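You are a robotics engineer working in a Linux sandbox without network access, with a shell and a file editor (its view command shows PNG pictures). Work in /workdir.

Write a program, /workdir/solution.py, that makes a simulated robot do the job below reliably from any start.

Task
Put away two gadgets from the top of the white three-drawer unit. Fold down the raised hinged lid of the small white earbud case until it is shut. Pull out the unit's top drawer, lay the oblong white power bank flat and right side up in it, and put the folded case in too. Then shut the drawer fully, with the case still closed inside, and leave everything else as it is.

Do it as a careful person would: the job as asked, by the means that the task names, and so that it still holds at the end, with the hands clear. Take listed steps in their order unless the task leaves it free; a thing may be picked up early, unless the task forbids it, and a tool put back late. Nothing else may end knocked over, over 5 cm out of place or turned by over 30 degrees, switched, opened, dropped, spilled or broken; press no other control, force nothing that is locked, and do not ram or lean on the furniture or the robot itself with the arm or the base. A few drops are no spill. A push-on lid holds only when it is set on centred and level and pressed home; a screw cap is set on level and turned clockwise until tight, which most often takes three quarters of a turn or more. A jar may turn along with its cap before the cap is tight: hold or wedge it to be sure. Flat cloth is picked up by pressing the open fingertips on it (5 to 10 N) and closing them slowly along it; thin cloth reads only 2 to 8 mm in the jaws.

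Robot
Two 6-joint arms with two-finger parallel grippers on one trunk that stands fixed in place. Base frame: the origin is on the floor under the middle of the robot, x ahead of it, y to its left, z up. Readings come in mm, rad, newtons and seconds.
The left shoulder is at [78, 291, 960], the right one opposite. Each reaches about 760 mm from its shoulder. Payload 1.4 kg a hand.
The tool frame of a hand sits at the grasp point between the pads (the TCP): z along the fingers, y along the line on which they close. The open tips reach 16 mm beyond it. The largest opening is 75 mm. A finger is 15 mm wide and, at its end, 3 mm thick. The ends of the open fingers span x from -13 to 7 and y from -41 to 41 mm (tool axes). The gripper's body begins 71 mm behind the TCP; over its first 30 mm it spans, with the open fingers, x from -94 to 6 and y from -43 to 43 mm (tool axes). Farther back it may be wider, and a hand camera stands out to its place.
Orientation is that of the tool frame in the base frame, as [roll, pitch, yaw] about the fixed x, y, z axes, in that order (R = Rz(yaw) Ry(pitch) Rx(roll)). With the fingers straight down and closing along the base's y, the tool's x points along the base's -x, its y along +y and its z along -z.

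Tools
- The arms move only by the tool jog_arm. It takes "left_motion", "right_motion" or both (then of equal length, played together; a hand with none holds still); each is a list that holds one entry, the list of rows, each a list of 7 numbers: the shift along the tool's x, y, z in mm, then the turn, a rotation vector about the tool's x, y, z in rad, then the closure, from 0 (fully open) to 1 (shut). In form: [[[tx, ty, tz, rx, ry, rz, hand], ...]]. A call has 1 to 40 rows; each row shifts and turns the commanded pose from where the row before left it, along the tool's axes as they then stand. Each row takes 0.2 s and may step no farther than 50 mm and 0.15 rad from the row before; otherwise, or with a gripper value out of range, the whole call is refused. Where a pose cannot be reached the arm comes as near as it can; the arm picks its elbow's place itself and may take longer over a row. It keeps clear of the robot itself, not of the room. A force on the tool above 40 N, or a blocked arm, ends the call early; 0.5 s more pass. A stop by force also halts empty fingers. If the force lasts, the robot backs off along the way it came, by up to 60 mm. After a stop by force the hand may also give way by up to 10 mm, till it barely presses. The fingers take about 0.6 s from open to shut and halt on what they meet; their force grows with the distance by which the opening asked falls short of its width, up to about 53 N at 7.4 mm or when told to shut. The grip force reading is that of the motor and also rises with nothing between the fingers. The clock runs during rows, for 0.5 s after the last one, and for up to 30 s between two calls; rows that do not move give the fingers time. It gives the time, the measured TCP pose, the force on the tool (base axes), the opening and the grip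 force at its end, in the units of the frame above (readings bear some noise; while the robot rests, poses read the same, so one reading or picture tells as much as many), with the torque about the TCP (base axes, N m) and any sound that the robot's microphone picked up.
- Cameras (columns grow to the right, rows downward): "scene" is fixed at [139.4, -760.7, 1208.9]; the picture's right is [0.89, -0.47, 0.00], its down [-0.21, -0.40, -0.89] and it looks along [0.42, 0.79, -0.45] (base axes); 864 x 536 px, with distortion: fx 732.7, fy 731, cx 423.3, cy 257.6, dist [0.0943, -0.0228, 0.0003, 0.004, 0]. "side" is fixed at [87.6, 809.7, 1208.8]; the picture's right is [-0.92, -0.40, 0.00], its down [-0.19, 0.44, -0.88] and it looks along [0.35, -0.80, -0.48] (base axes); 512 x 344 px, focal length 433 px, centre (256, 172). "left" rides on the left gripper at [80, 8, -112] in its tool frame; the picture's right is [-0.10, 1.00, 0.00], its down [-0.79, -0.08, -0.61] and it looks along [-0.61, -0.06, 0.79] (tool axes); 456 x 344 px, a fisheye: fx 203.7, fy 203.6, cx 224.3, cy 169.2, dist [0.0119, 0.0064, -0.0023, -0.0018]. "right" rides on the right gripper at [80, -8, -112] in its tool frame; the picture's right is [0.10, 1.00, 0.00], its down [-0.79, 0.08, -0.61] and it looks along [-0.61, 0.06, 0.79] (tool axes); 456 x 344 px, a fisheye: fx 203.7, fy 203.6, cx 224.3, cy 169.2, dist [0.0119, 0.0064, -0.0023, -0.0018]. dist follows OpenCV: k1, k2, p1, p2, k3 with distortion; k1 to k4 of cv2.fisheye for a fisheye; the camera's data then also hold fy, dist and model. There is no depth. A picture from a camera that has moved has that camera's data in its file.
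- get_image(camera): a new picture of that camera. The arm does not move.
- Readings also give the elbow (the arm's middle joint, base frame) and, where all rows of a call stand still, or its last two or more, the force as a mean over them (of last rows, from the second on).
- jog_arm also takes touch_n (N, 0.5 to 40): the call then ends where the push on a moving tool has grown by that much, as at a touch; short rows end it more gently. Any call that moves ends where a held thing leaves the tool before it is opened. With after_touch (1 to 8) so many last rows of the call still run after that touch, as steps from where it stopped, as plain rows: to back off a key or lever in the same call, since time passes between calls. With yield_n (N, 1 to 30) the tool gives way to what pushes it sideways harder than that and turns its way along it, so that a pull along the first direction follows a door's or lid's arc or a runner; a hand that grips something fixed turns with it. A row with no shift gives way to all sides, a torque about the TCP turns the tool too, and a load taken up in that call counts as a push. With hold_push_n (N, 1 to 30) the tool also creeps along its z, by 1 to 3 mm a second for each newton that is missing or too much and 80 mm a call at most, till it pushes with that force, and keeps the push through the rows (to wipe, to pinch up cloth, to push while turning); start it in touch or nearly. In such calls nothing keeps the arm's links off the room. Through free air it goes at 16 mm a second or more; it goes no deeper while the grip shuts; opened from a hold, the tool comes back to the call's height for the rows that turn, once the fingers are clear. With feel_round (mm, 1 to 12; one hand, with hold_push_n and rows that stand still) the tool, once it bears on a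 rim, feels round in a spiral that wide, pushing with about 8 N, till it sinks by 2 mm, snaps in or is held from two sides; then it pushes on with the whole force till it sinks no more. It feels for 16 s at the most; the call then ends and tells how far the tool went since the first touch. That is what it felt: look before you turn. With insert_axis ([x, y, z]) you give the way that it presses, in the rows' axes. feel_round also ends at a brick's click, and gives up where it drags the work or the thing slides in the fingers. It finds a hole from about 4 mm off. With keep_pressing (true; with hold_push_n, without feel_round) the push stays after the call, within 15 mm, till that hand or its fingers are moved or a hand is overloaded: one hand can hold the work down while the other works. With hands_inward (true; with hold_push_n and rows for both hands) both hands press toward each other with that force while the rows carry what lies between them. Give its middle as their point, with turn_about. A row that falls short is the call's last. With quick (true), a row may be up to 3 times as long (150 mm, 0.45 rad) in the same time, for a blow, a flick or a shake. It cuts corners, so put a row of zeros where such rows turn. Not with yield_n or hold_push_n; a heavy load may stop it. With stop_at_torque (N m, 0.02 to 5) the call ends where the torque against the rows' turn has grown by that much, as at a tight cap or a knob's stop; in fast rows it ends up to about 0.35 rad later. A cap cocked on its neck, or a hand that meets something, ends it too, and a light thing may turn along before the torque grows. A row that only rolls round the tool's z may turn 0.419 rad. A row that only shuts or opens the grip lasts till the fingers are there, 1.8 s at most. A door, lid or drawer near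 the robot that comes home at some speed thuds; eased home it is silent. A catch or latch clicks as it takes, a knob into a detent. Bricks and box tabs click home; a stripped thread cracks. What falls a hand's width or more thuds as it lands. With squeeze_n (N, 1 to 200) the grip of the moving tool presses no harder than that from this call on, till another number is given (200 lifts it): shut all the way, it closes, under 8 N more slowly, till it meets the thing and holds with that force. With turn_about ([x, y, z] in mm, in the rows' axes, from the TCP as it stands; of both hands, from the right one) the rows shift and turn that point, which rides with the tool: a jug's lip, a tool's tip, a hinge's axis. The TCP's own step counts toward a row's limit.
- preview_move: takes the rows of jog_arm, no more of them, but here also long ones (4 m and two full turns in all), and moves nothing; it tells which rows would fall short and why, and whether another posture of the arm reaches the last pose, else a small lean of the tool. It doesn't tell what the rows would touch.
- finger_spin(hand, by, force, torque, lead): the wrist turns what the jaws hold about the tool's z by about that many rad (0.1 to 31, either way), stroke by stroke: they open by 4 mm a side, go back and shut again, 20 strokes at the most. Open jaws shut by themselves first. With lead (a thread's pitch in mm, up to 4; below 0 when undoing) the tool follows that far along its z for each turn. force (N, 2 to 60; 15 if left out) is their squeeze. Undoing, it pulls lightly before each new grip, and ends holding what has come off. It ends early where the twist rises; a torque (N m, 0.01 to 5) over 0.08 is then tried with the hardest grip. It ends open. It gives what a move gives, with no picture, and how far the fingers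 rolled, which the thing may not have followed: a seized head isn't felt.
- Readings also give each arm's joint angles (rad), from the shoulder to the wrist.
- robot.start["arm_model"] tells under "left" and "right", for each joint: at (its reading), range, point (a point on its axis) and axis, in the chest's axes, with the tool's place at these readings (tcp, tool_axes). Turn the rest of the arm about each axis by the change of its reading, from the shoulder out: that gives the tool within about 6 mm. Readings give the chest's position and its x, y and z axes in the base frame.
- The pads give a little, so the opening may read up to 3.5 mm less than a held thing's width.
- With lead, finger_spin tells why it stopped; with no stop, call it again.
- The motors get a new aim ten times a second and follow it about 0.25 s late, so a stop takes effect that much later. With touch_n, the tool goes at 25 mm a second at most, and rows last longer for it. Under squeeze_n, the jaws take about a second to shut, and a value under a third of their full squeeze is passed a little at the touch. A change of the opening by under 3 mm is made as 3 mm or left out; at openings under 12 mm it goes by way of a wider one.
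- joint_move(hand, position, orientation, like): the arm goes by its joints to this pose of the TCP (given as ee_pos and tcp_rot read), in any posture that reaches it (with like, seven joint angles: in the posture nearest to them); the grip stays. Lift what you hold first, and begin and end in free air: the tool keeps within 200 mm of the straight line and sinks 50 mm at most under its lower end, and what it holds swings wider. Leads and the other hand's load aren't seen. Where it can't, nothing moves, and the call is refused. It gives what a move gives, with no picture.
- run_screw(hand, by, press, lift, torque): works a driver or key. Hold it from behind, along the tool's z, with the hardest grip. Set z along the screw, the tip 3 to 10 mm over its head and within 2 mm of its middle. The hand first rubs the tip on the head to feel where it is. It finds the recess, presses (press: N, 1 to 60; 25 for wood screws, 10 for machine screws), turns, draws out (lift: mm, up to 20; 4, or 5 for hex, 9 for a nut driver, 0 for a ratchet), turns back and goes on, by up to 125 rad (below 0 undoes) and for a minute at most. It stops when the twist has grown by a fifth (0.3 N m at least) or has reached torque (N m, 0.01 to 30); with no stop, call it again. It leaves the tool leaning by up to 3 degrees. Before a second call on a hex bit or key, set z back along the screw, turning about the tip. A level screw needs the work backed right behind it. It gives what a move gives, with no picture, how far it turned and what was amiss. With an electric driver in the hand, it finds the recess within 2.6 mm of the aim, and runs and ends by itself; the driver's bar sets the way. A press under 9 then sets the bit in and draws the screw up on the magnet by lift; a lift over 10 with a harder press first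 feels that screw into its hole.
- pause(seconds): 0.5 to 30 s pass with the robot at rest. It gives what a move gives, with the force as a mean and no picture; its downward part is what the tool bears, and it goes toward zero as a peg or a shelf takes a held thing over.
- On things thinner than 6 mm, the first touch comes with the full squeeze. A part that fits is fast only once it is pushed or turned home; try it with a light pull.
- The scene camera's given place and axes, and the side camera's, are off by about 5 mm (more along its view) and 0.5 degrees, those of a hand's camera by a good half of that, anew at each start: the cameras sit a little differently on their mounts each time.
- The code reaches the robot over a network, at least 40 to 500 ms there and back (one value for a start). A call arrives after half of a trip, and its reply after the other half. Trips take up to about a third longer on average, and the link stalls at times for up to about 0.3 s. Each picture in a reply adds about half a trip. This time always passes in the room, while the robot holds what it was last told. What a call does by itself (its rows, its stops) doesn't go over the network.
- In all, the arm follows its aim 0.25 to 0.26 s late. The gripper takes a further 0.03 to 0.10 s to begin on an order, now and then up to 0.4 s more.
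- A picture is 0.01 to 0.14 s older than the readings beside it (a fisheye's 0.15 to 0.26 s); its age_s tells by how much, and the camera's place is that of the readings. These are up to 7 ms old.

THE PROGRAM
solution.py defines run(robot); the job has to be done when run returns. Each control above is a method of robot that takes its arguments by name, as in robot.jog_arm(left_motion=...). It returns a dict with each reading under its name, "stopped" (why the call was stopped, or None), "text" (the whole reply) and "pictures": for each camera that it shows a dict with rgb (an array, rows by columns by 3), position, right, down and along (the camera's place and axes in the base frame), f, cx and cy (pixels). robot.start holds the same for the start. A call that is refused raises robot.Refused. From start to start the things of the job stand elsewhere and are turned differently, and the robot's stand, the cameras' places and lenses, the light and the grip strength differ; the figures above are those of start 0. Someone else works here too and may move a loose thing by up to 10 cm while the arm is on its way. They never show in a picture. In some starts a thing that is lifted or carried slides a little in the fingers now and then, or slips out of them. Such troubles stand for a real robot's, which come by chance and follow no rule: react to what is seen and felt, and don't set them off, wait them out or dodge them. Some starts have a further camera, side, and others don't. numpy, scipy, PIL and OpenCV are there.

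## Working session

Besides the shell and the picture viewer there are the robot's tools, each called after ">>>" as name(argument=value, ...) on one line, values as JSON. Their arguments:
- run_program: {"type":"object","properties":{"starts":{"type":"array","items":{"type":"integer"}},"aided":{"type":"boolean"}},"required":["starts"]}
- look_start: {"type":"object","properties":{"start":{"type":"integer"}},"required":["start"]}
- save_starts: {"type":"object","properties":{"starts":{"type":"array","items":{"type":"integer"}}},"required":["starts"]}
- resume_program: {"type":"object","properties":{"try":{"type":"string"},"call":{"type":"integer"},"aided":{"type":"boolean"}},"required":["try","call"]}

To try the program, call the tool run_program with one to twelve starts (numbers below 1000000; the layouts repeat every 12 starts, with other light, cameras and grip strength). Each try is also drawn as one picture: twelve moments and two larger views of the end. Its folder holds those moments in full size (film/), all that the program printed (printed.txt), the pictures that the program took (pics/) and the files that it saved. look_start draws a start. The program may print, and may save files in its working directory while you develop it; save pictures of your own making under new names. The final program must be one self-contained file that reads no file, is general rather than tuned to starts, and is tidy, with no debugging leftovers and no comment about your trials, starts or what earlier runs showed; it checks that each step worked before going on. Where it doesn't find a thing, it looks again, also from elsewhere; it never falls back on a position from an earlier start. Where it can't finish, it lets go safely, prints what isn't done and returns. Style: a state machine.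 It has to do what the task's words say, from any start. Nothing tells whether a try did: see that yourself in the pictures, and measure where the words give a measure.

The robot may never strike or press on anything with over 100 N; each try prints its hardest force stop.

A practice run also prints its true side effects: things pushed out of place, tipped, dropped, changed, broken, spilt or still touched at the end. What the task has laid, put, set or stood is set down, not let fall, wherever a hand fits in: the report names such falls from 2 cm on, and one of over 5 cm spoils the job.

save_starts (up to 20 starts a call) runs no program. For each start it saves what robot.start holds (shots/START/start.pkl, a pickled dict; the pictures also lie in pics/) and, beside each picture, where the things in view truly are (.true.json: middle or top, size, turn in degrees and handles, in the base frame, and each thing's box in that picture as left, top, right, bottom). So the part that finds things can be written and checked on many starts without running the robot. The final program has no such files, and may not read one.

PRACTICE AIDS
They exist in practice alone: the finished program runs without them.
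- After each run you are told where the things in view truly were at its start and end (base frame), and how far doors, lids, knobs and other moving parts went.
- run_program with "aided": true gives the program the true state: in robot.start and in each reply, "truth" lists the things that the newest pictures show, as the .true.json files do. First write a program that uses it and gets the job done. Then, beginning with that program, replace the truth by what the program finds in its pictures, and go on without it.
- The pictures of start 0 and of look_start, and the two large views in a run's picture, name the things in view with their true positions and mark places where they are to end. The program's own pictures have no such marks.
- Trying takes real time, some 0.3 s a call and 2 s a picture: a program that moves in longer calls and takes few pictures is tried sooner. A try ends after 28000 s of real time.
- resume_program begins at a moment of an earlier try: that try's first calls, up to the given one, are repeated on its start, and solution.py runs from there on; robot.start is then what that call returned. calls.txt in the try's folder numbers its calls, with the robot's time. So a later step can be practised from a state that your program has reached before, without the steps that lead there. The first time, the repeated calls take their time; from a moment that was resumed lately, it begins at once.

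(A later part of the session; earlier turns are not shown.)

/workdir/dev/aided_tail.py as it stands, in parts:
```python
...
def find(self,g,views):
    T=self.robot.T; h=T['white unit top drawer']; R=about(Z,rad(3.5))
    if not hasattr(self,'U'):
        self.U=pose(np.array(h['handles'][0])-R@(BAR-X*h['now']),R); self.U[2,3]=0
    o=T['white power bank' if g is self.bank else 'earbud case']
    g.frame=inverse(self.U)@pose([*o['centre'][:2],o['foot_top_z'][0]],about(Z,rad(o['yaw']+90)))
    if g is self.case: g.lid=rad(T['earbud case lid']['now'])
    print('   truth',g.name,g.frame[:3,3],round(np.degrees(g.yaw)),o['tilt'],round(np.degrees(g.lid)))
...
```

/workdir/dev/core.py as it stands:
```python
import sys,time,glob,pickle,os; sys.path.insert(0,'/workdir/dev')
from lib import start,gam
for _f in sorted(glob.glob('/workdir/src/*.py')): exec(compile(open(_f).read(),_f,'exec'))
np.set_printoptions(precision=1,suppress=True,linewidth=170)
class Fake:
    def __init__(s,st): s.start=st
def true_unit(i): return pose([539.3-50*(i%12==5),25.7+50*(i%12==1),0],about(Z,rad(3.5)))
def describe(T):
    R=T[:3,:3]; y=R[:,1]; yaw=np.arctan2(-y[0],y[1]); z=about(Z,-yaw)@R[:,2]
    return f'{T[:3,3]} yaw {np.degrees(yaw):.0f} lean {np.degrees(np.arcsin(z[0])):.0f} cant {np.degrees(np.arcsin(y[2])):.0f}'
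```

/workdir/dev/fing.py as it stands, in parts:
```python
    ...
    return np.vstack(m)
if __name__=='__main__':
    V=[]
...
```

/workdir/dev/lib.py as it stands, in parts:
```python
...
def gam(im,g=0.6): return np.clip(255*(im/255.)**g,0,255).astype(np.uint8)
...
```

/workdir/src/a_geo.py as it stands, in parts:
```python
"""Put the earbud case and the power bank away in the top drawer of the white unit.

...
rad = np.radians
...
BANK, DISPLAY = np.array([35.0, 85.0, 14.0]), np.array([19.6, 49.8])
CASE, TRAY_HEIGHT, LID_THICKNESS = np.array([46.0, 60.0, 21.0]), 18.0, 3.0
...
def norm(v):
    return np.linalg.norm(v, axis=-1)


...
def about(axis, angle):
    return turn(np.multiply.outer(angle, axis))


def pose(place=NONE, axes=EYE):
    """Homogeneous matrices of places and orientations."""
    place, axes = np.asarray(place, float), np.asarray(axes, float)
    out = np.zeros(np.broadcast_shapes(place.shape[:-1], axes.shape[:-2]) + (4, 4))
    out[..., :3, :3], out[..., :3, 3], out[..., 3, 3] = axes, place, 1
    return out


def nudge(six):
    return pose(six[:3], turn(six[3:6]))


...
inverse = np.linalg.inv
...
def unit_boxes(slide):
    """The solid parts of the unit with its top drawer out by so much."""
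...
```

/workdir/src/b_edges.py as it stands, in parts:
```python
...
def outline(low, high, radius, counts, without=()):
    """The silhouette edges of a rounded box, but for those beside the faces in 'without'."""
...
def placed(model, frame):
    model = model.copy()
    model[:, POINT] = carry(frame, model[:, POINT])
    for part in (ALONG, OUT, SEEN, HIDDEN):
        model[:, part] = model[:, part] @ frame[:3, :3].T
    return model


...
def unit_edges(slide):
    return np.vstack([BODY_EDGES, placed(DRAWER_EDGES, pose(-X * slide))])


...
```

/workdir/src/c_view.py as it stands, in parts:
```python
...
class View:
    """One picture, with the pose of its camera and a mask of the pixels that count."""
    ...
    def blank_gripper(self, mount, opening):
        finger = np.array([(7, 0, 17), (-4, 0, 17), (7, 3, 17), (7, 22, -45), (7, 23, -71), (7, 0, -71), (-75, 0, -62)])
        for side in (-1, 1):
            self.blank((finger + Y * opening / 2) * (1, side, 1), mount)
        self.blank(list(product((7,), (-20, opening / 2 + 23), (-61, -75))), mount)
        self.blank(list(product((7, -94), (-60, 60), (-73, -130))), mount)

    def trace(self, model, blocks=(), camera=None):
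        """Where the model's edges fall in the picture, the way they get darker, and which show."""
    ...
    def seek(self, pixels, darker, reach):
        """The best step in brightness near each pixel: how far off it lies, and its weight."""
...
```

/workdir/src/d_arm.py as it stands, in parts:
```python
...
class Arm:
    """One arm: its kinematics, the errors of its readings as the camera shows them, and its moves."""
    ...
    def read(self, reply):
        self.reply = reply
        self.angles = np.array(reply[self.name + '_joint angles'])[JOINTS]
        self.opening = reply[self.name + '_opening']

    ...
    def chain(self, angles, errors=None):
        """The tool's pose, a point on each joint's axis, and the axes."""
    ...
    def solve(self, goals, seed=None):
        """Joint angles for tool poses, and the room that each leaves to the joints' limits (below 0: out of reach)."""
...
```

View /workdir/runs/005_start0/film.png

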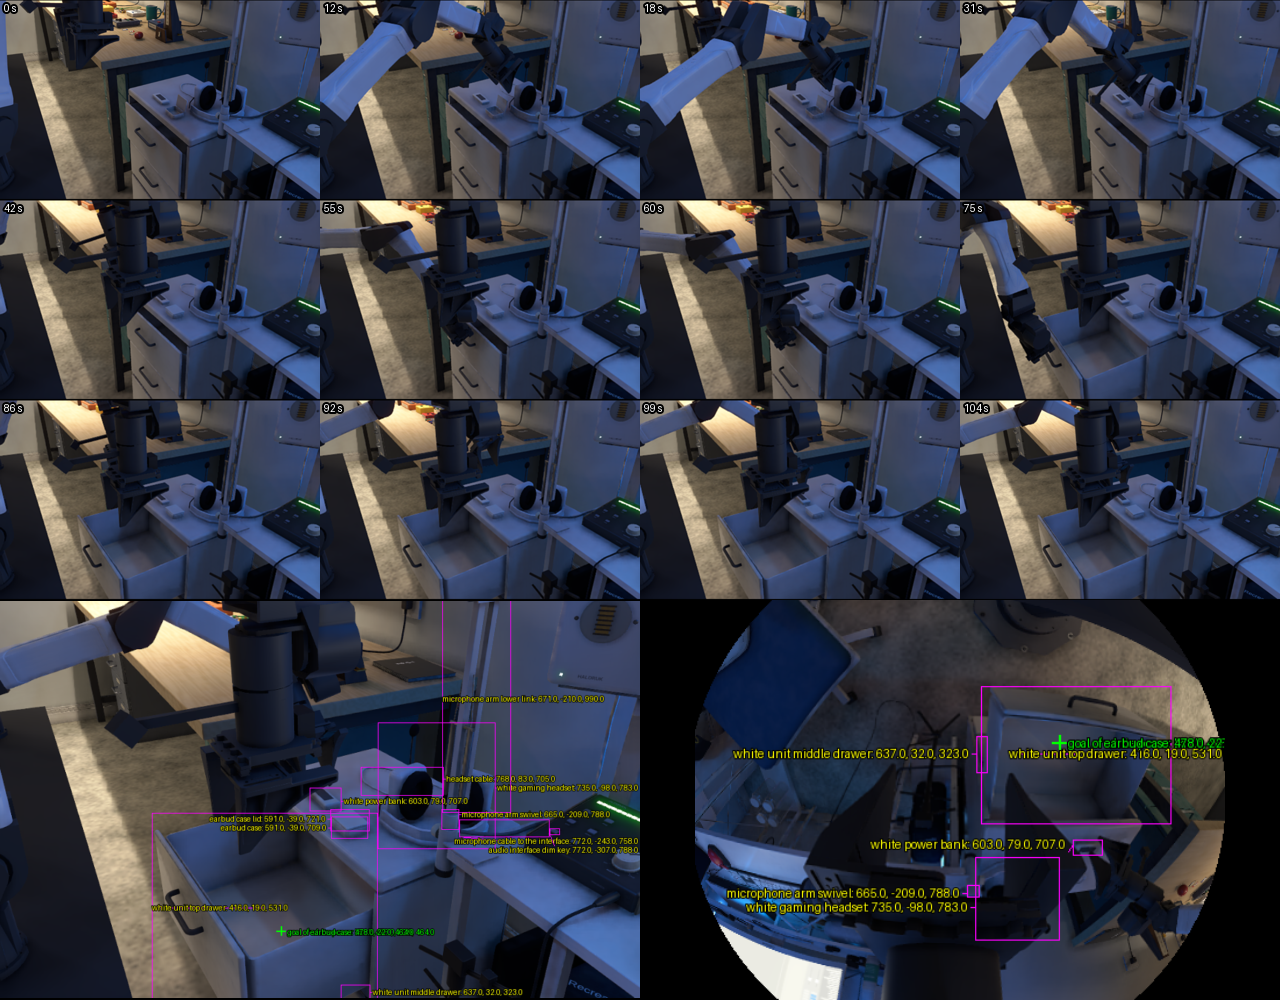

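View /workdir/view/a.png

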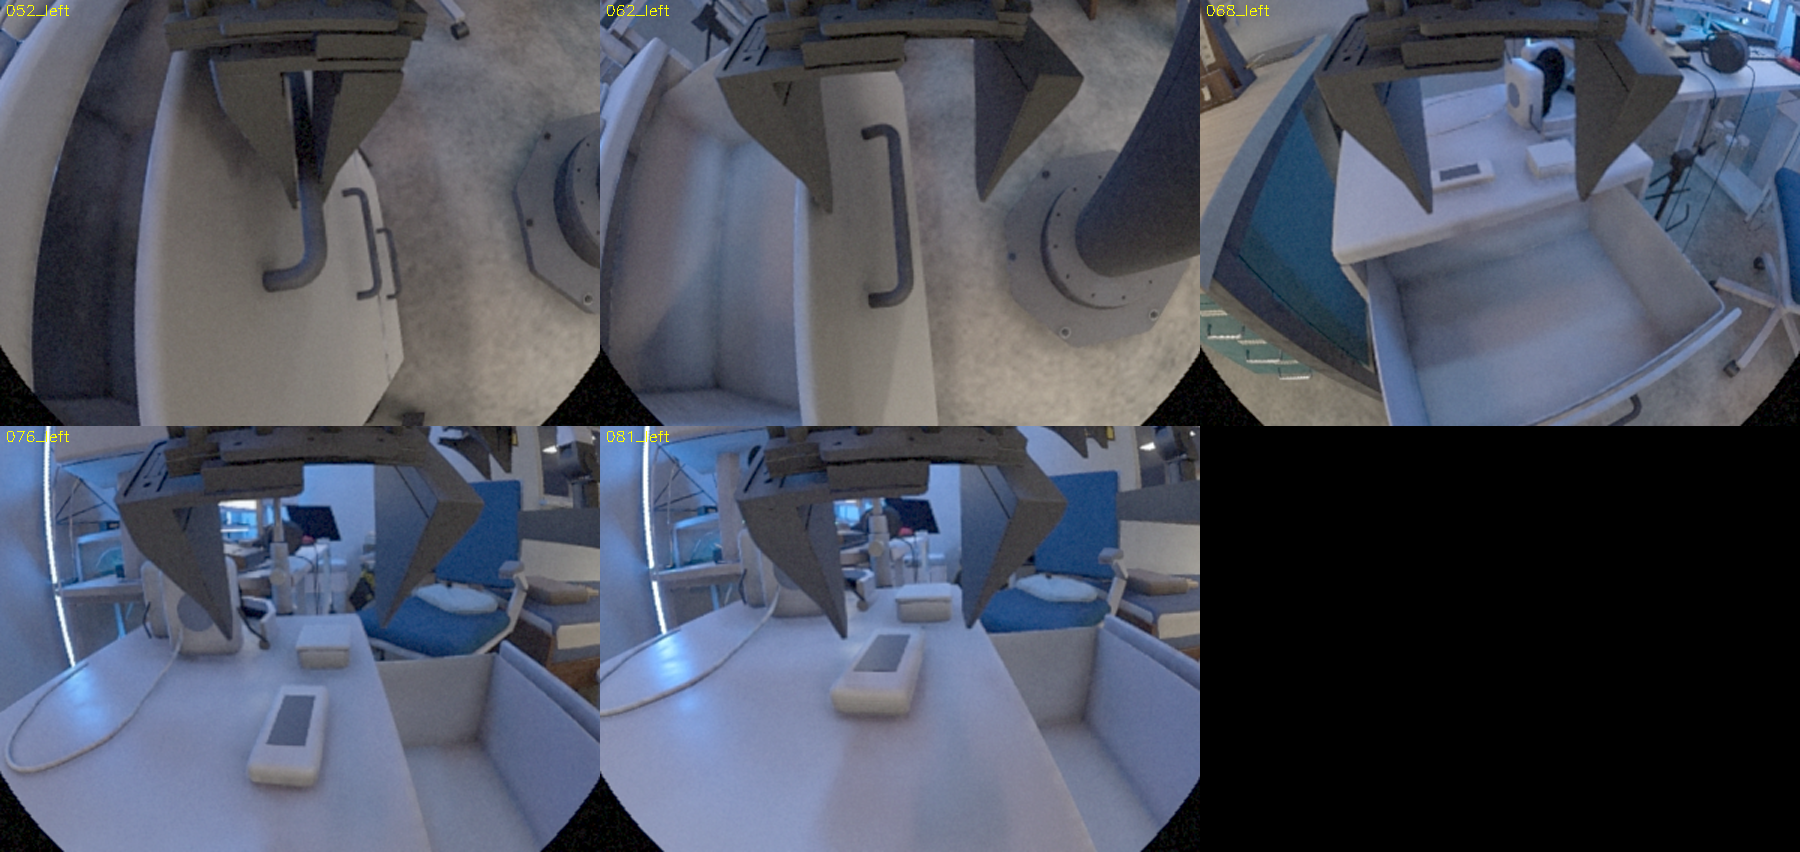

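```bash
cd /workdir; cat > dev/t_log.py <<'E'
exec(open('/workdir/dev/core.py').read())
D=pickle.load(open(glob.glob(f'/workdir/runs/{sys.argv[1]}*/log.pkl')[0],'rb')); a,b=int(sys.argv[2]),int(sys.argv[3])
st=D['start']; P=lambda r,h:pose(r[h+'_ee_pos'],Rotation.from_euler('xyz',r[h+'_tcp_rot']).as_matrix())
cmd={h:P(st,h) for h in('left','right')}; arms={h:Arm(Fake(st),h) for h in cmd}
for i,(n,k,r) in enumerate(D['log'],1):
    if n!='jog_arm': continue
    h='left' if 'left_motion' in k else 'right'; rows=k[h+'_motion'][0]
    for w in rows: cmd[h]=cmd[h]@nudge(np.array(w))
    A=arms[h]; A.read(r); q=A.solve(cmd[h][None],A.angles)[0][0]
    if a<=i<=b: print(i,h,r['t'],len(rows),'cmd',cmd[h][:3,3],'lag',P(r,h)[:3,3]-cmd[h][:3,3],'fk-read',A.pose[:3,3]-P(r,h)[:3,3],'q',(A.angles*1000).round(),'qlag',((q-A.angles)*1000).round(),'F',r[h+'_force'],r[h+'_opening'],r['stopped'] or '',[l for l in r['text'].split('\n') if ':' not in l or 'short' in l])
    if r['stopped']: cmd[h]=P(r,h)
E
python3 dev/t_log.py 005 1 70
```

```text
1 left 3.3 9 cmd [292.7 291.2 925. ] lag [ 0.9  0.5 -0. ] fk-read [ 0.3  0.1 -0.3] q [  31.   45. 2000. 1094. 1574.   35.] qlag [ -3. -13.  11.  -7.  -9.  -7.] F [1.4, -1.4, 1.4] 75.0  []
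2 right 5.9 10 cmd [426.  -43.9 858.4] lag [-3.6  0.6  4.1] fk-read [-0.4  0.5 -0.1] q [ 613.  695. 1340.  897. 1635.  293.] qlag [-5. 13. -6. -9.  3. -7.] F [-5.5, -2.6, -0.2] 75.0  []
5 right 8.5 2 cmd [426.  -43.9 858.4] lag [-3.5  0.6  4.1] fk-read [ 0.1 -0.2 -0.1] q [ 611.  695. 1340.  897. 1635.  293.] qlag [-3. 13. -6. -9.  3. -7.] F [-4.7, -2.8, -0.6] 75.0  []
6 right 10.8 8 cmd [615.6 -29.7 834.2] lag [-1.6  0.4  5.5] fk-read [ 0.5 -0.1  0.1] q [ 517. 1000. 1051.  356. 1906.  391.] qlag [ -0.  16. -10.  -1.   5.   4.] F [1.1, 0.2, 0.1] 75.0  []
7 right 12.2 4 cmd [605.5 -29.6 824.5] lag [2.6 0.1 6.6] fk-read [ 0.1 -0.2 -0.4] q [ 522. 1009. 1056.  372. 1908.  393.] qlag [3. 9. 2. 3. 4. 1.] F [-4.4, -3.1, 0.8] 75.0  []
10 right 14.9 2 cmd [605.5 -29.6 824.5] lag [ 1.4 -0.6  5.8] fk-read [ 0.1 -0.4 -0.4] q [ 522. 1009. 1056.  379. 1909.  393.] qlag [ 3.  9.  2. -4.  3.  1.] F [-2.3, -2.0, 1.0] 17.6  []
11 right 16.8 6 cmd [637.2 -28.3 810.5] lag [0.6 2.3 6.4] fk-read [-0.6  0.6 -0.2] q [ 503. 1162.  826.  424. 1895.  374.] qlag [-5. 12. -5.  4. -5. -4.] F [-7.6, -4.5, 0.2] 17.6  []
14 right 19.1 2 cmd [638.  -31.9 807.8] lag [0.7 2.9 7.2] fk-read [-0.   0.1 -0.5] q [ 497. 1166.  826.  422. 1895.  375.] qlag [-2.  8.  6. -5.  6.  4.] F [2.6, 1.9, 0.2] 17.6  []
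15 right 21.3 7 cmd [635.6 -26.8 784.7] lag [1.2 0.6 9.3] fk-read [ 0.2  0.6 -0.4] q [ 503. 1196.  850.  370. 1897.  380.] qlag [  1.  14.   5. -10.   5.   0.] F [0.9, 0.4, 1.3] 17.6  []
16 right 25.1 16 cmd [575.  -27.5 744.8] lag [ 5.6  0.9 11.5] fk-read [ 0.2 -0.  -0.4] q [ 555. 1037. 1339.   42. 1934.  424.] qlag [ 4. 15.  8. -2.  2.  3.] F [-3.4, -2.9, 4.3] 17.6  []
17 right 26.1 2 cmd [575.  -27.5 740.8] lag [ 6.7  1.8 15.9] fk-read [ 0.1  0.7 -0.3] q [ 557. 1038. 1340.   31. 1936.  424.] qlag [ 2. 24.  6.  0. -0.  3.] F [-1.8, -1.5, 3.6] 17.6  []
18 right 28.0 6 cmd [583.1 -23.1 799.5] lag [ -3.7  -4.5 -14.6] fk-read [0.3 0.7 0.6] q [ 557.  972. 1333.  117. 1939.  424.] qlag [  3. -22.  -4.   1.   2.   3.] F [-0.5, -0.6, -1.8] 17.6  []
19 right 29.4 2 cmd [583.1 -23.1 799.5] lag [ -3.   -3.1 -10.9] fk-read [ 0.1  0.2 -0.1] q [ 559.  967. 1333.  117. 1944.  428.] qlag [  1. -17.  -4.   1.  -3.  -1.] F [3.5, 0.8, -2.2] 74.8  []
22 right 32.9 4 cmd [581.4 -24.1 824.3] lag [ -3.6  -4.  -13. ] fk-read [-0.   0.5  0.3] q [ 559.  916. 1326.  182. 1944.  426.] qlag [  3. -14. -17.  12.   5.   5.] F [-0.2, 0.7, -2.7] 74.8  []
23 right 36.7 16 cmd [ 294.2 -283.   923.4] lag [2.3 1.  0.9] fk-read [0.5 0.2 0.1] q [  79.  -26. 2061. 1014. 1590.   58.] qlag [-8. -6. 10. -0. -7. -7.] F [3.9, 0.1, 0.5] 74.8  []
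24 left 39.6 11 cmd [415.8  72.3 858.5] lag [-1.   3.   2.2] fk-read [ 0.7  0.1 -0. ] q [ 557.  604. 1497.  836. 1648.  367.] qlag [ 7. 10. -7. -2.  5.  5.] F [-2.9, 2.5, 0.2] 75.0  []
27 left 42.1 2 cmd [415.8  72.3 858.5] lag [-1.   2.9  2.2] fk-read [ 0.7  0.2 -0. ] q [ 557.  604. 1497.  836. 1648.  367.] qlag [ 7. 10. -7. -2.  5.  5.] F [-3.9, 4.3, -0.6] 75.0  []
28 left 46.4 18 cmd [462.8  37.6 795.7] lag [0.6 1.5 2.2] fk-read [-0.6  0.4 -1. ] q [ 784. 1030. 1131.  894. 2026. -742.] qlag [ 6. 10. -9.  3. 10. -7.] F [-3.5, 4.4, 1.1] 75.0  []
29 left 48.8 9 cmd [462.7  37.8 651.4] lag [ 0.7 -1.5  4.4] fk-read [ 0.2  0.4 -0.5] q [ 789. 1358. 1082.  600. 2032. -747.] qlag [  2.   9.   3. -10.   6.  -3.] F [-1.4, 1.7, 1.3] 75.0  []
32 left 51.4 2 cmd [462.7  37.8 651.4] lag [ 1.  -1.2  2.5] fk-read [-0.2  0.3  0.1] q [ 789. 1356. 1093.  585. 2032. -749.] qlag [ 2. 11. -8.  5.  6. -1.] F [-3.2, 2.4, 1.2] 24.3  []
33 left 53.4 7 cmd [479.9  46.6 607.6] lag [-0.6 -1.4  5.4] fk-read [-0.2  0.1 -0.3] q [ 754. 1529.  901.  607. 2028. -777.] qlag [ -5.  17. -16.   1.  -7.  -8.] F [-3.8, 3.0, 3.1] 24.3  []
36 left 55.8 2 cmd [484.1  45.4 608.8] lag [-0.5 -3.   3.2] fk-read [ 0.1  0.6 -0.6] q [ 752. 1538.  888.  590. 2032. -777.] qlag [-3. 10. -7.  2.  3. -8.] F [-4.9, 4.5, 4.0] 24.3  []
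37 left 56.9 2 cmd [482.6  44.7 614.7] lag [-3.   1.8 -4.1] fk-read [-0.1  0.1 -0.1] q [ 752. 1536.  897.  604. 2030. -777.] qlag [ -3. -12.   5.  -5.  -6.  -8.] F [-5.3, 5.4, 3.6] 24.3  []
38 left 57.9 2 cmd [488.1  39.6 618.7] lag [-1.8  1.  -2.7] fk-read [ 0.7  0.7 -0.3] q [ 750. 1534.  876.  600. 2030. -785.] qlag [ -1. -12.  11.  -7.  -6.   0.] F [4.4, -6.5, -4.4] 24.3  []
39 left 60.4 9 cmd [493.5  53.6 579. ] lag [ 1.  -2.9  5.8] fk-read [ 0.2 -0.  -0.4] q [ 724. 1672.  712.  632. 2021. -810.] qlag [-4. 13. -5. -3. -3. -3.] F [-5.8, 4.0, 3.5] 24.3  []
40 left 62.4 2 cmd [493.5  53.6 579. ] lag [ 3.2 -3.   5. ] fk-read [ 0.  -0.2 -0. ] q [ 723. 1684.  689.  639. 2026. -806.] qlag [ -3.   1.  18. -10.  -8.  -7.] F [-2.7, 2.4, 1.7] 9.4  []
43 left 69.8 27 cmd [283.1  35.7 587.7] lag [12.9  5.1  0.7] fk-read [0.6 0.2 0.1] q [1089. 1333. 1555.  330. 2035. -393.] qlag [ 17. -15.  16.   4. -57.  10.] F [3.8, 1.5, -3.8] 9.4  []
44 left 70.8 2 cmd [270.5  33.5 585.1] lag [15.1  7.4  3.1] fk-read [-0.3 -0.1 -0.4] q [1105. 1325. 1571.  339. 2005. -380.] qlag [ 15. -11.   7.   8. -78.   3.] F [3.3, 2.6, -1.9] 9.4  []
45 left 71.8 2 cmd [285.4  40.9 587.5] lag [1.9 0.  1. ] fk-read [ 0.2  0.1 -0.2] q [1103. 1325. 1571.  335. 2014. -382.] qlag [ 2.  0.  1.  1. -8.  2.] F [-1.0, 2.8, 3.1] 9.4  []
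46 left 73.0 2 cmd [285.4  40.9 587.5] lag [ 1.8 -0.1  0.9] fk-read [ 0.   0.1 -0.2] q [1103. 1325. 1571.  335. 2012. -382.] qlag [ 2.  0.  1.  1. -6.  2.] F [0.5, 1.1, 1.6] 24.4  []
47 left 75.5 9 cmd [264.5  28.9 646.2] lag [ 2.5  3.4 -3.8] fk-read [ 0.3 -0.6  0.2] q [1161. 1148. 1670.  440. 2009. -321.] qlag [  8. -11.  -1.  13.  -5.  12.] F [1.1, -2.4, -3.4] 24.4  []
48 left 76.9 2 cmd [264.5  28.9 646.2] lag [ 0.5  5.1 -3. ] fk-read [ 0.1 -0.5  0.1] q [1164. 1148. 1670.  452. 2009. -312.] qlag [  5. -11.  -1.   1.  -5.   3.] F [1.2, -0.3, -2.3] 74.5  []
51 left 80.7 9 cmd [264.6  28.6 808.2] lag [ 0.7  4.8 -5.7] fk-read [ 0.  -0.   0.2] q [1164.  698. 1737.  829. 2009. -316.] qlag [  4. -10. -15.  14.  -5.   9.] F [0.4, 0.0, -2.3] 74.5  []
52 left 84.9 18 cmd [420.3  80.5 864.7] lag [-4.8  2.2 -7.3] fk-read [0.2 0.1 0.1] q [ 553.  665. 1410.  935. 1667.  328.] qlag [ -4.  -8. -17.   4.  -4.   9.] F [0.8, -0.8, -2.0] 74.5  []
57 left 88.2 2 cmd [420.3  80.5 864.7] lag [-4.6  2.2 -7. ] fk-read [ 0.   0.1 -0.2] q [ 553.  665. 1410.  935. 1667.  328.] qlag [ -4.  -8. -17.   4.  -4.   9.] F [1.1, -0.1, -1.7] 74.5  []
58 left 92.0 16 cmd [602.2  86.4 788.1] lag [ 4.7 -3.  10.7] fk-read [ 0.3  0.4 -0.1] q [ 274. 1428.  265. 1115.  993. -984.] qlag [-4.  7. 24. -0. -9. -7.] F [0.7, -0.1, 2.1] 74.5  []
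59 left 93.5 4 cmd [604.7  85.6 783. ] lag [-2.3 -1.8 -1.6] fk-read [ 0.1 -0.4 -0.6] q [ 276. 1395.  400. 1033.  990. -984.] qlag [-6.  0. -6.  2. -7. -8.] F [-5.4, 2.1, 1.3] 74.5  []
62 left 96.6 2 cmd [604.7  85.6 783. ] lag [ 0.9 -2.3  2.2] fk-read [0.1 0.2 0.3] q [ 274. 1370.  436. 1004.  988. -986.] qlag [ -4.  24. -41.  30.  -5.  -5.] F [-4.5, 0.5, 1.0] 59.5  []
63 left 98.6 7 cmd [601.1  88.4 732. ] lag [-6.3  0.1 -2.4] fk-read [0.2 0.4 0.1] q [ 269. 1386.  620.  841.  983. -997.] qlag [ -3.  16. -37.   4.  -3.  -4.] F [-12.3, 2.1, 1.8] 59.5  []
66 left 101.0 2 cmd [602.1  87.9 735.6] lag [ -8.4   0.9 -13.2] fk-read [-0.5 -0.4 -0.7] q [  269.  1506.   401.   986.   972. -1038.] qlag [ -6. -42.  39. -37.  -8.  -7.] F [8.0, -2.8, -4.4] 59.5  []
67 left 102.5 4 cmd [525.1 109.2 657.3] lag [ 59.5 -19.6  66.8] fk-read [ 0.3  0.6 -0.3] q [  253.  1485.   447.   998.   909. -1063.] qlag [  8. 123.   3. 120.  49.  15.] F [-6.0, 1.3, 13.9] 59.4  []
68 left 104.2 4 cmd [434.2 137.  592.6] lag [152.5 -49.5 130.6] fk-read [-0.4 -0.3 -0.5] q [  250.  1532.   363.  1035.   880. -1079.] qlag [ 24. 244.  87. 244. 135.  53.] F [-2.9, 0.9, 3.5] 59.5 stopped in row 4 (left hand): the arm was blocked (hand on something outside); the commanded pose is now the measured one []
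```

```bash
cd /workdir; cat > dev/over.py <<'E'
exec(open('/workdir/dev/core.py').read())
def load(run):
    return pickle.load(open(sorted(glob.glob(f'/workdir/runs/{run}*/log.pkl'))[0],'rb'))
def mkview(w):
    v=View(w['lens']); v.pose=w['pose']
    if 'mount' in w: v.blank_gripper(w['mount'],w['opening'])
    return v
def tframe(D,w,name):
    o=w['truth'][name]; return inverse(D['U'])@pose([*o['centre'][:2],o['foot_top_z'][0]],about(Z,rad(o['yaw']+90)))
def draw(v,models,blocks=(),k=2,crop=True):
    im=cv2.resize(gam(np.ascontiguousarray(v.lens['rgb'][...,::-1])),None,fx=k,fy=k,interpolation=cv2.INTER_CUBIC)
    for M in models:
        px,dk,sh=v.trace(M,blocks)
        if not sh.any(): continue
        px,dk=px[sh],dk[sh]; off,w=v.seek(px,dk,3)
        for p,d,o,ww in zip(px,dk,off,w):
            c=(0,255,0) if ww>.3 and abs(o)<1.1 else (0,200,255) if ww>.3 else (0,0,255)
            cv2.circle(im,tuple(np.round((p+.5)*k-.5).astype(int)),1,c,-1)
    if v.fisheye: im=im[::-1,::-1][int(50*k):,int(10*k):int(446*k)]
    return np.ascontiguousarray(im)
def montage(ims,cols,out='/workdir/view/a.png'):
    h=max(i.shape[0] for i in ims); w=max(i.shape[1] for i in ims)
    ims=[np.pad(i,((0,h-i.shape[0]),(0,w-i.shape[1]),(0,0))) for i in ims]
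    while len(ims)%cols: ims.append(ims[0]*0)
    cv2.imwrite(out,np.vstack([np.hstack(ims[i:i+cols]) for i in range(0,len(ims),cols)]))
if __name__=='__main__':
    D=load(sys.argv[1]); calls=eval(sys.argv[2]); ims=[]
    for w in D['views']:
        if w['call'] in calls:
            v=mkview(w); Ms=[unit_edges(w['slide'])]
            for n,s in(('white power bank',BANK),('earbud case',CASE)):
                Ms.append(placed(outline(-s*(.5,.5,0),s*(.5,.5,1),4,(6,8,2)),tframe(D,w,n)))
            im=draw(v,Ms,unit_boxes(w['slide']),float(sys.argv[4]) if len(sys.argv)>4 else 2); cv2.putText(im,str(w['call']),(5,15),0,.5,(0,255,255)); ims.append(im)
    montage(ims,int(sys.argv[3]) if len(sys.argv)>3 else 2)
E
python3 dev/over.py 005 "[13,54,61,65]"
```

```text
(no output)
```

View /workdir/view/a.png

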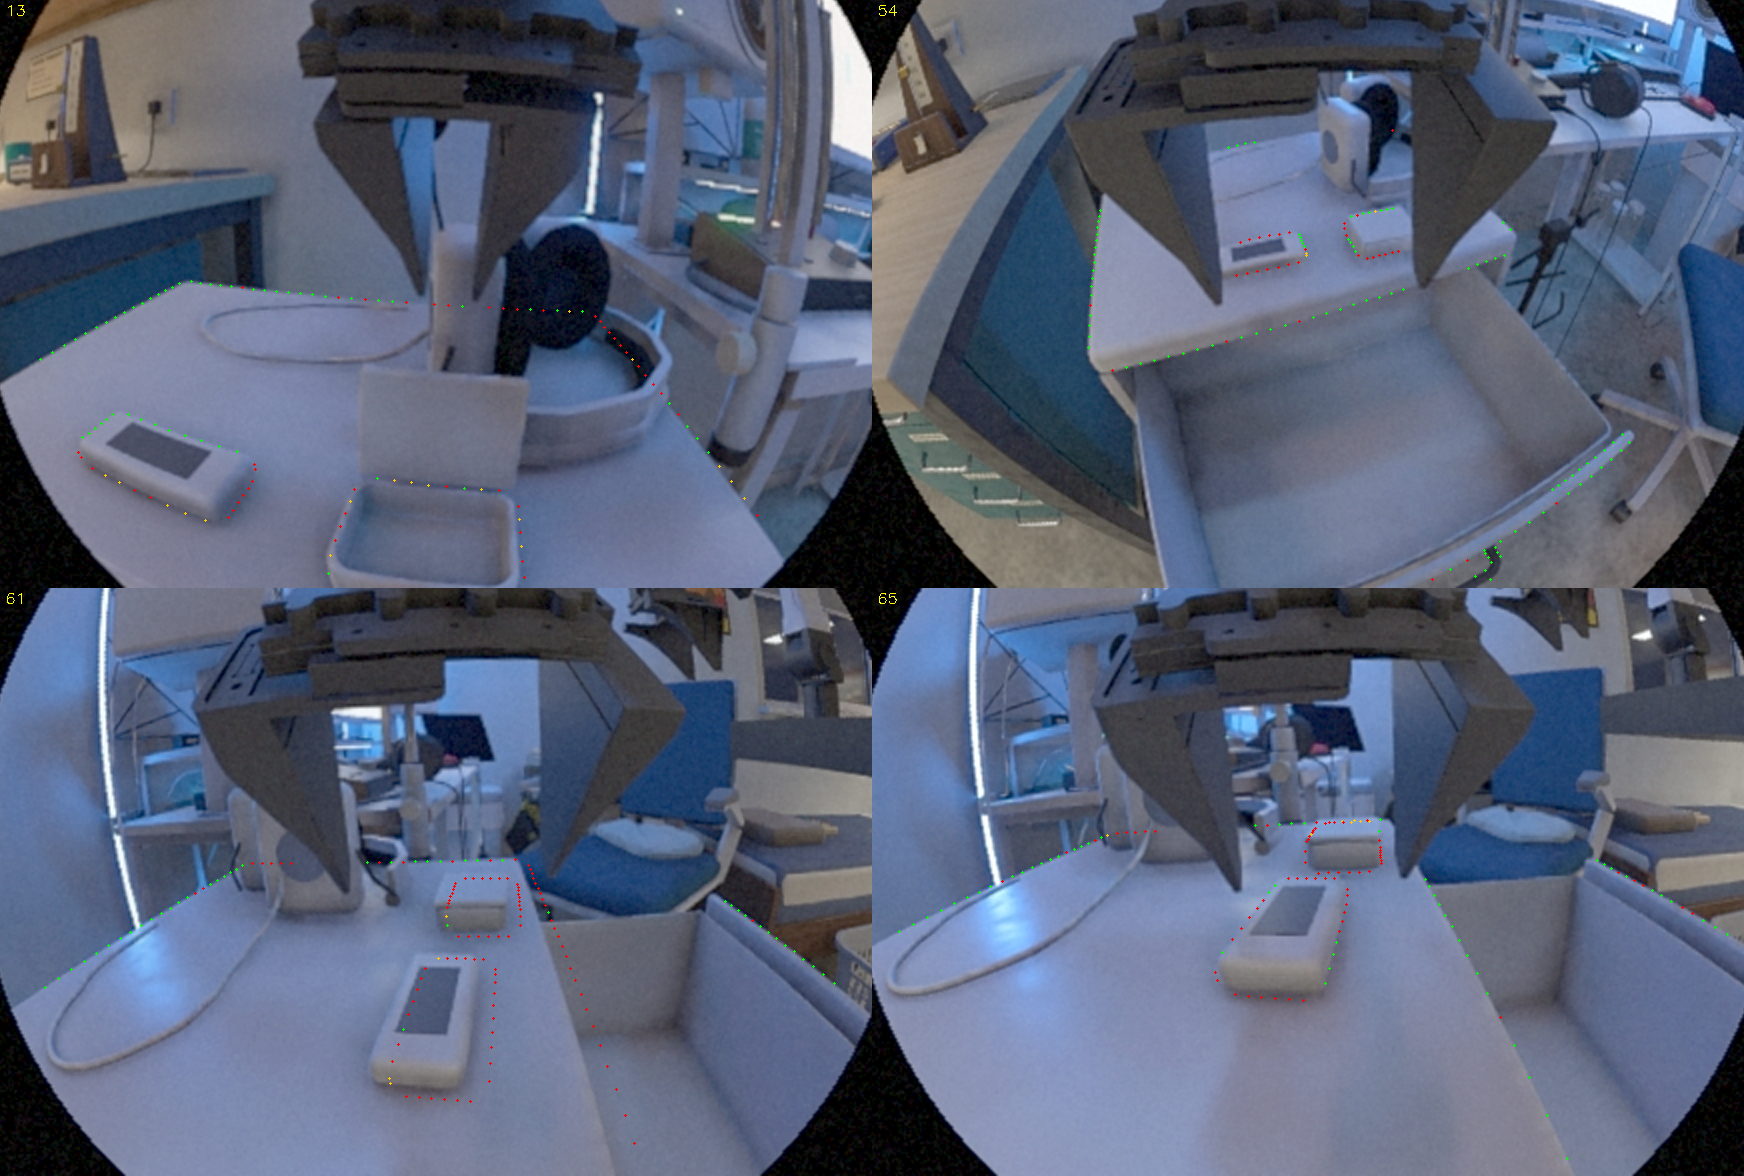

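```bash
cd /workdir; python3 - <<'E'
exec(open('/workdir/dev/core.py').read())
D=pickle.load(open('runs/005_start0/log.pkl','rb'))
for i,(n,k,r) in enumerate(D['log'],1):
    if i in(28,29,30,32,33,34,58,59,60,62,63,64): print(i,n,r['t'],r['left_ee_pos'],r['left_joint angles'])
A=Arm(Fake(D['start']),'left')
for w in D['views']:
    if w['cam']=='left':
        r=D['log'][w['call']-2][2]; A.read(r); print(w['call'],w['lens']['position']-(A.pose@A.mount)[:3,3],w['lens']['age_s'])
for e in np.arange(0,1.2,.1):
    t,p,a=A.chain(np.array([0,1,e,0,1.57,0])); print(round(e,1),norm(p[3]-p[1]).round(1),end=' | ')
E
```

```text
28 jog_arm 46.4 [463.4, 39.1, 797.9] [0.784, 1.03, 0.0, 1.131, 0.894, 2.026, -0.742]
29 jog_arm 48.8 [463.4, 36.3, 655.8] [0.789, 1.358, 0.0, 1.082, 0.6, 2.032, -0.747]
30 pause 49.9 [463.5, 36.2, 655.7] [0.789, 1.358, 0.0, 1.082, 0.6, 2.032, -0.747]
32 jog_arm 51.4 [463.7, 36.6, 653.9] [0.789, 1.356, 0.0, 1.093, 0.585, 2.032, -0.749]
33 jog_arm 53.4 [479.3, 45.2, 613.0] [0.754, 1.529, 0.0, 0.901, 0.607, 2.028, -0.777]
34 pause 54.5 [479.1, 45.5, 612.4] [0.752, 1.532, 0.0, 0.897, 0.609, 2.028, -0.777]
58 jog_arm 92.0 [606.9, 83.4, 798.8] [0.274, 1.428, 0.0, 0.265, 1.115, 0.993, -0.984]
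59 jog_arm 93.5 [602.4, 83.8, 781.4] [0.276, 1.395, 0.0, 0.4, 1.033, 0.99, -0.984]
60 pause 94.6 [602.0, 84.6, 776.6] [0.274, 1.408, 0.0, 0.387, 1.038, 0.99, -0.986]
62 jog_arm 96.6 [605.6, 83.3, 785.2] [0.274, 1.37, 0.0, 0.436, 1.004, 0.988, -0.986]
63 jog_arm 98.6 [594.8, 88.5, 729.6] [0.269, 1.386, 0.0, 0.62, 0.841, 0.983, -0.997]
64 pause 99.8 [597.8, 87.8, 732.9] [0.269, 1.386, 0.0, 0.609, 0.841, 0.983, -0.997]
26 [-0.5 -0.2  0. ] 0.201
31 [-1.2 -1.  -0.1] 0.182
35 [-1.  -1.3 -0.4] 0.185
42 [-1.  -0.5 -0.3] 0.205
50 [-1.1 -0.3 -0.4] 0.196
54 [-0.3 -0.1  0.2] 0.192
61 [-1.3  0.4 -0.6] 0.212
65 [-0.6 -0.   0.2] 0.206
0.0 512.6 | 0.1 515.0 | 0.2 516.2 | 0.3 516.1 | 0.4 514.6 | 0.5 511.9 | 0.6 508.0 | 0.7 502.7 | 0.8 496.2 | 0.9 488.4 | 1.0 479.5 | 1.1 469.3 | 
```

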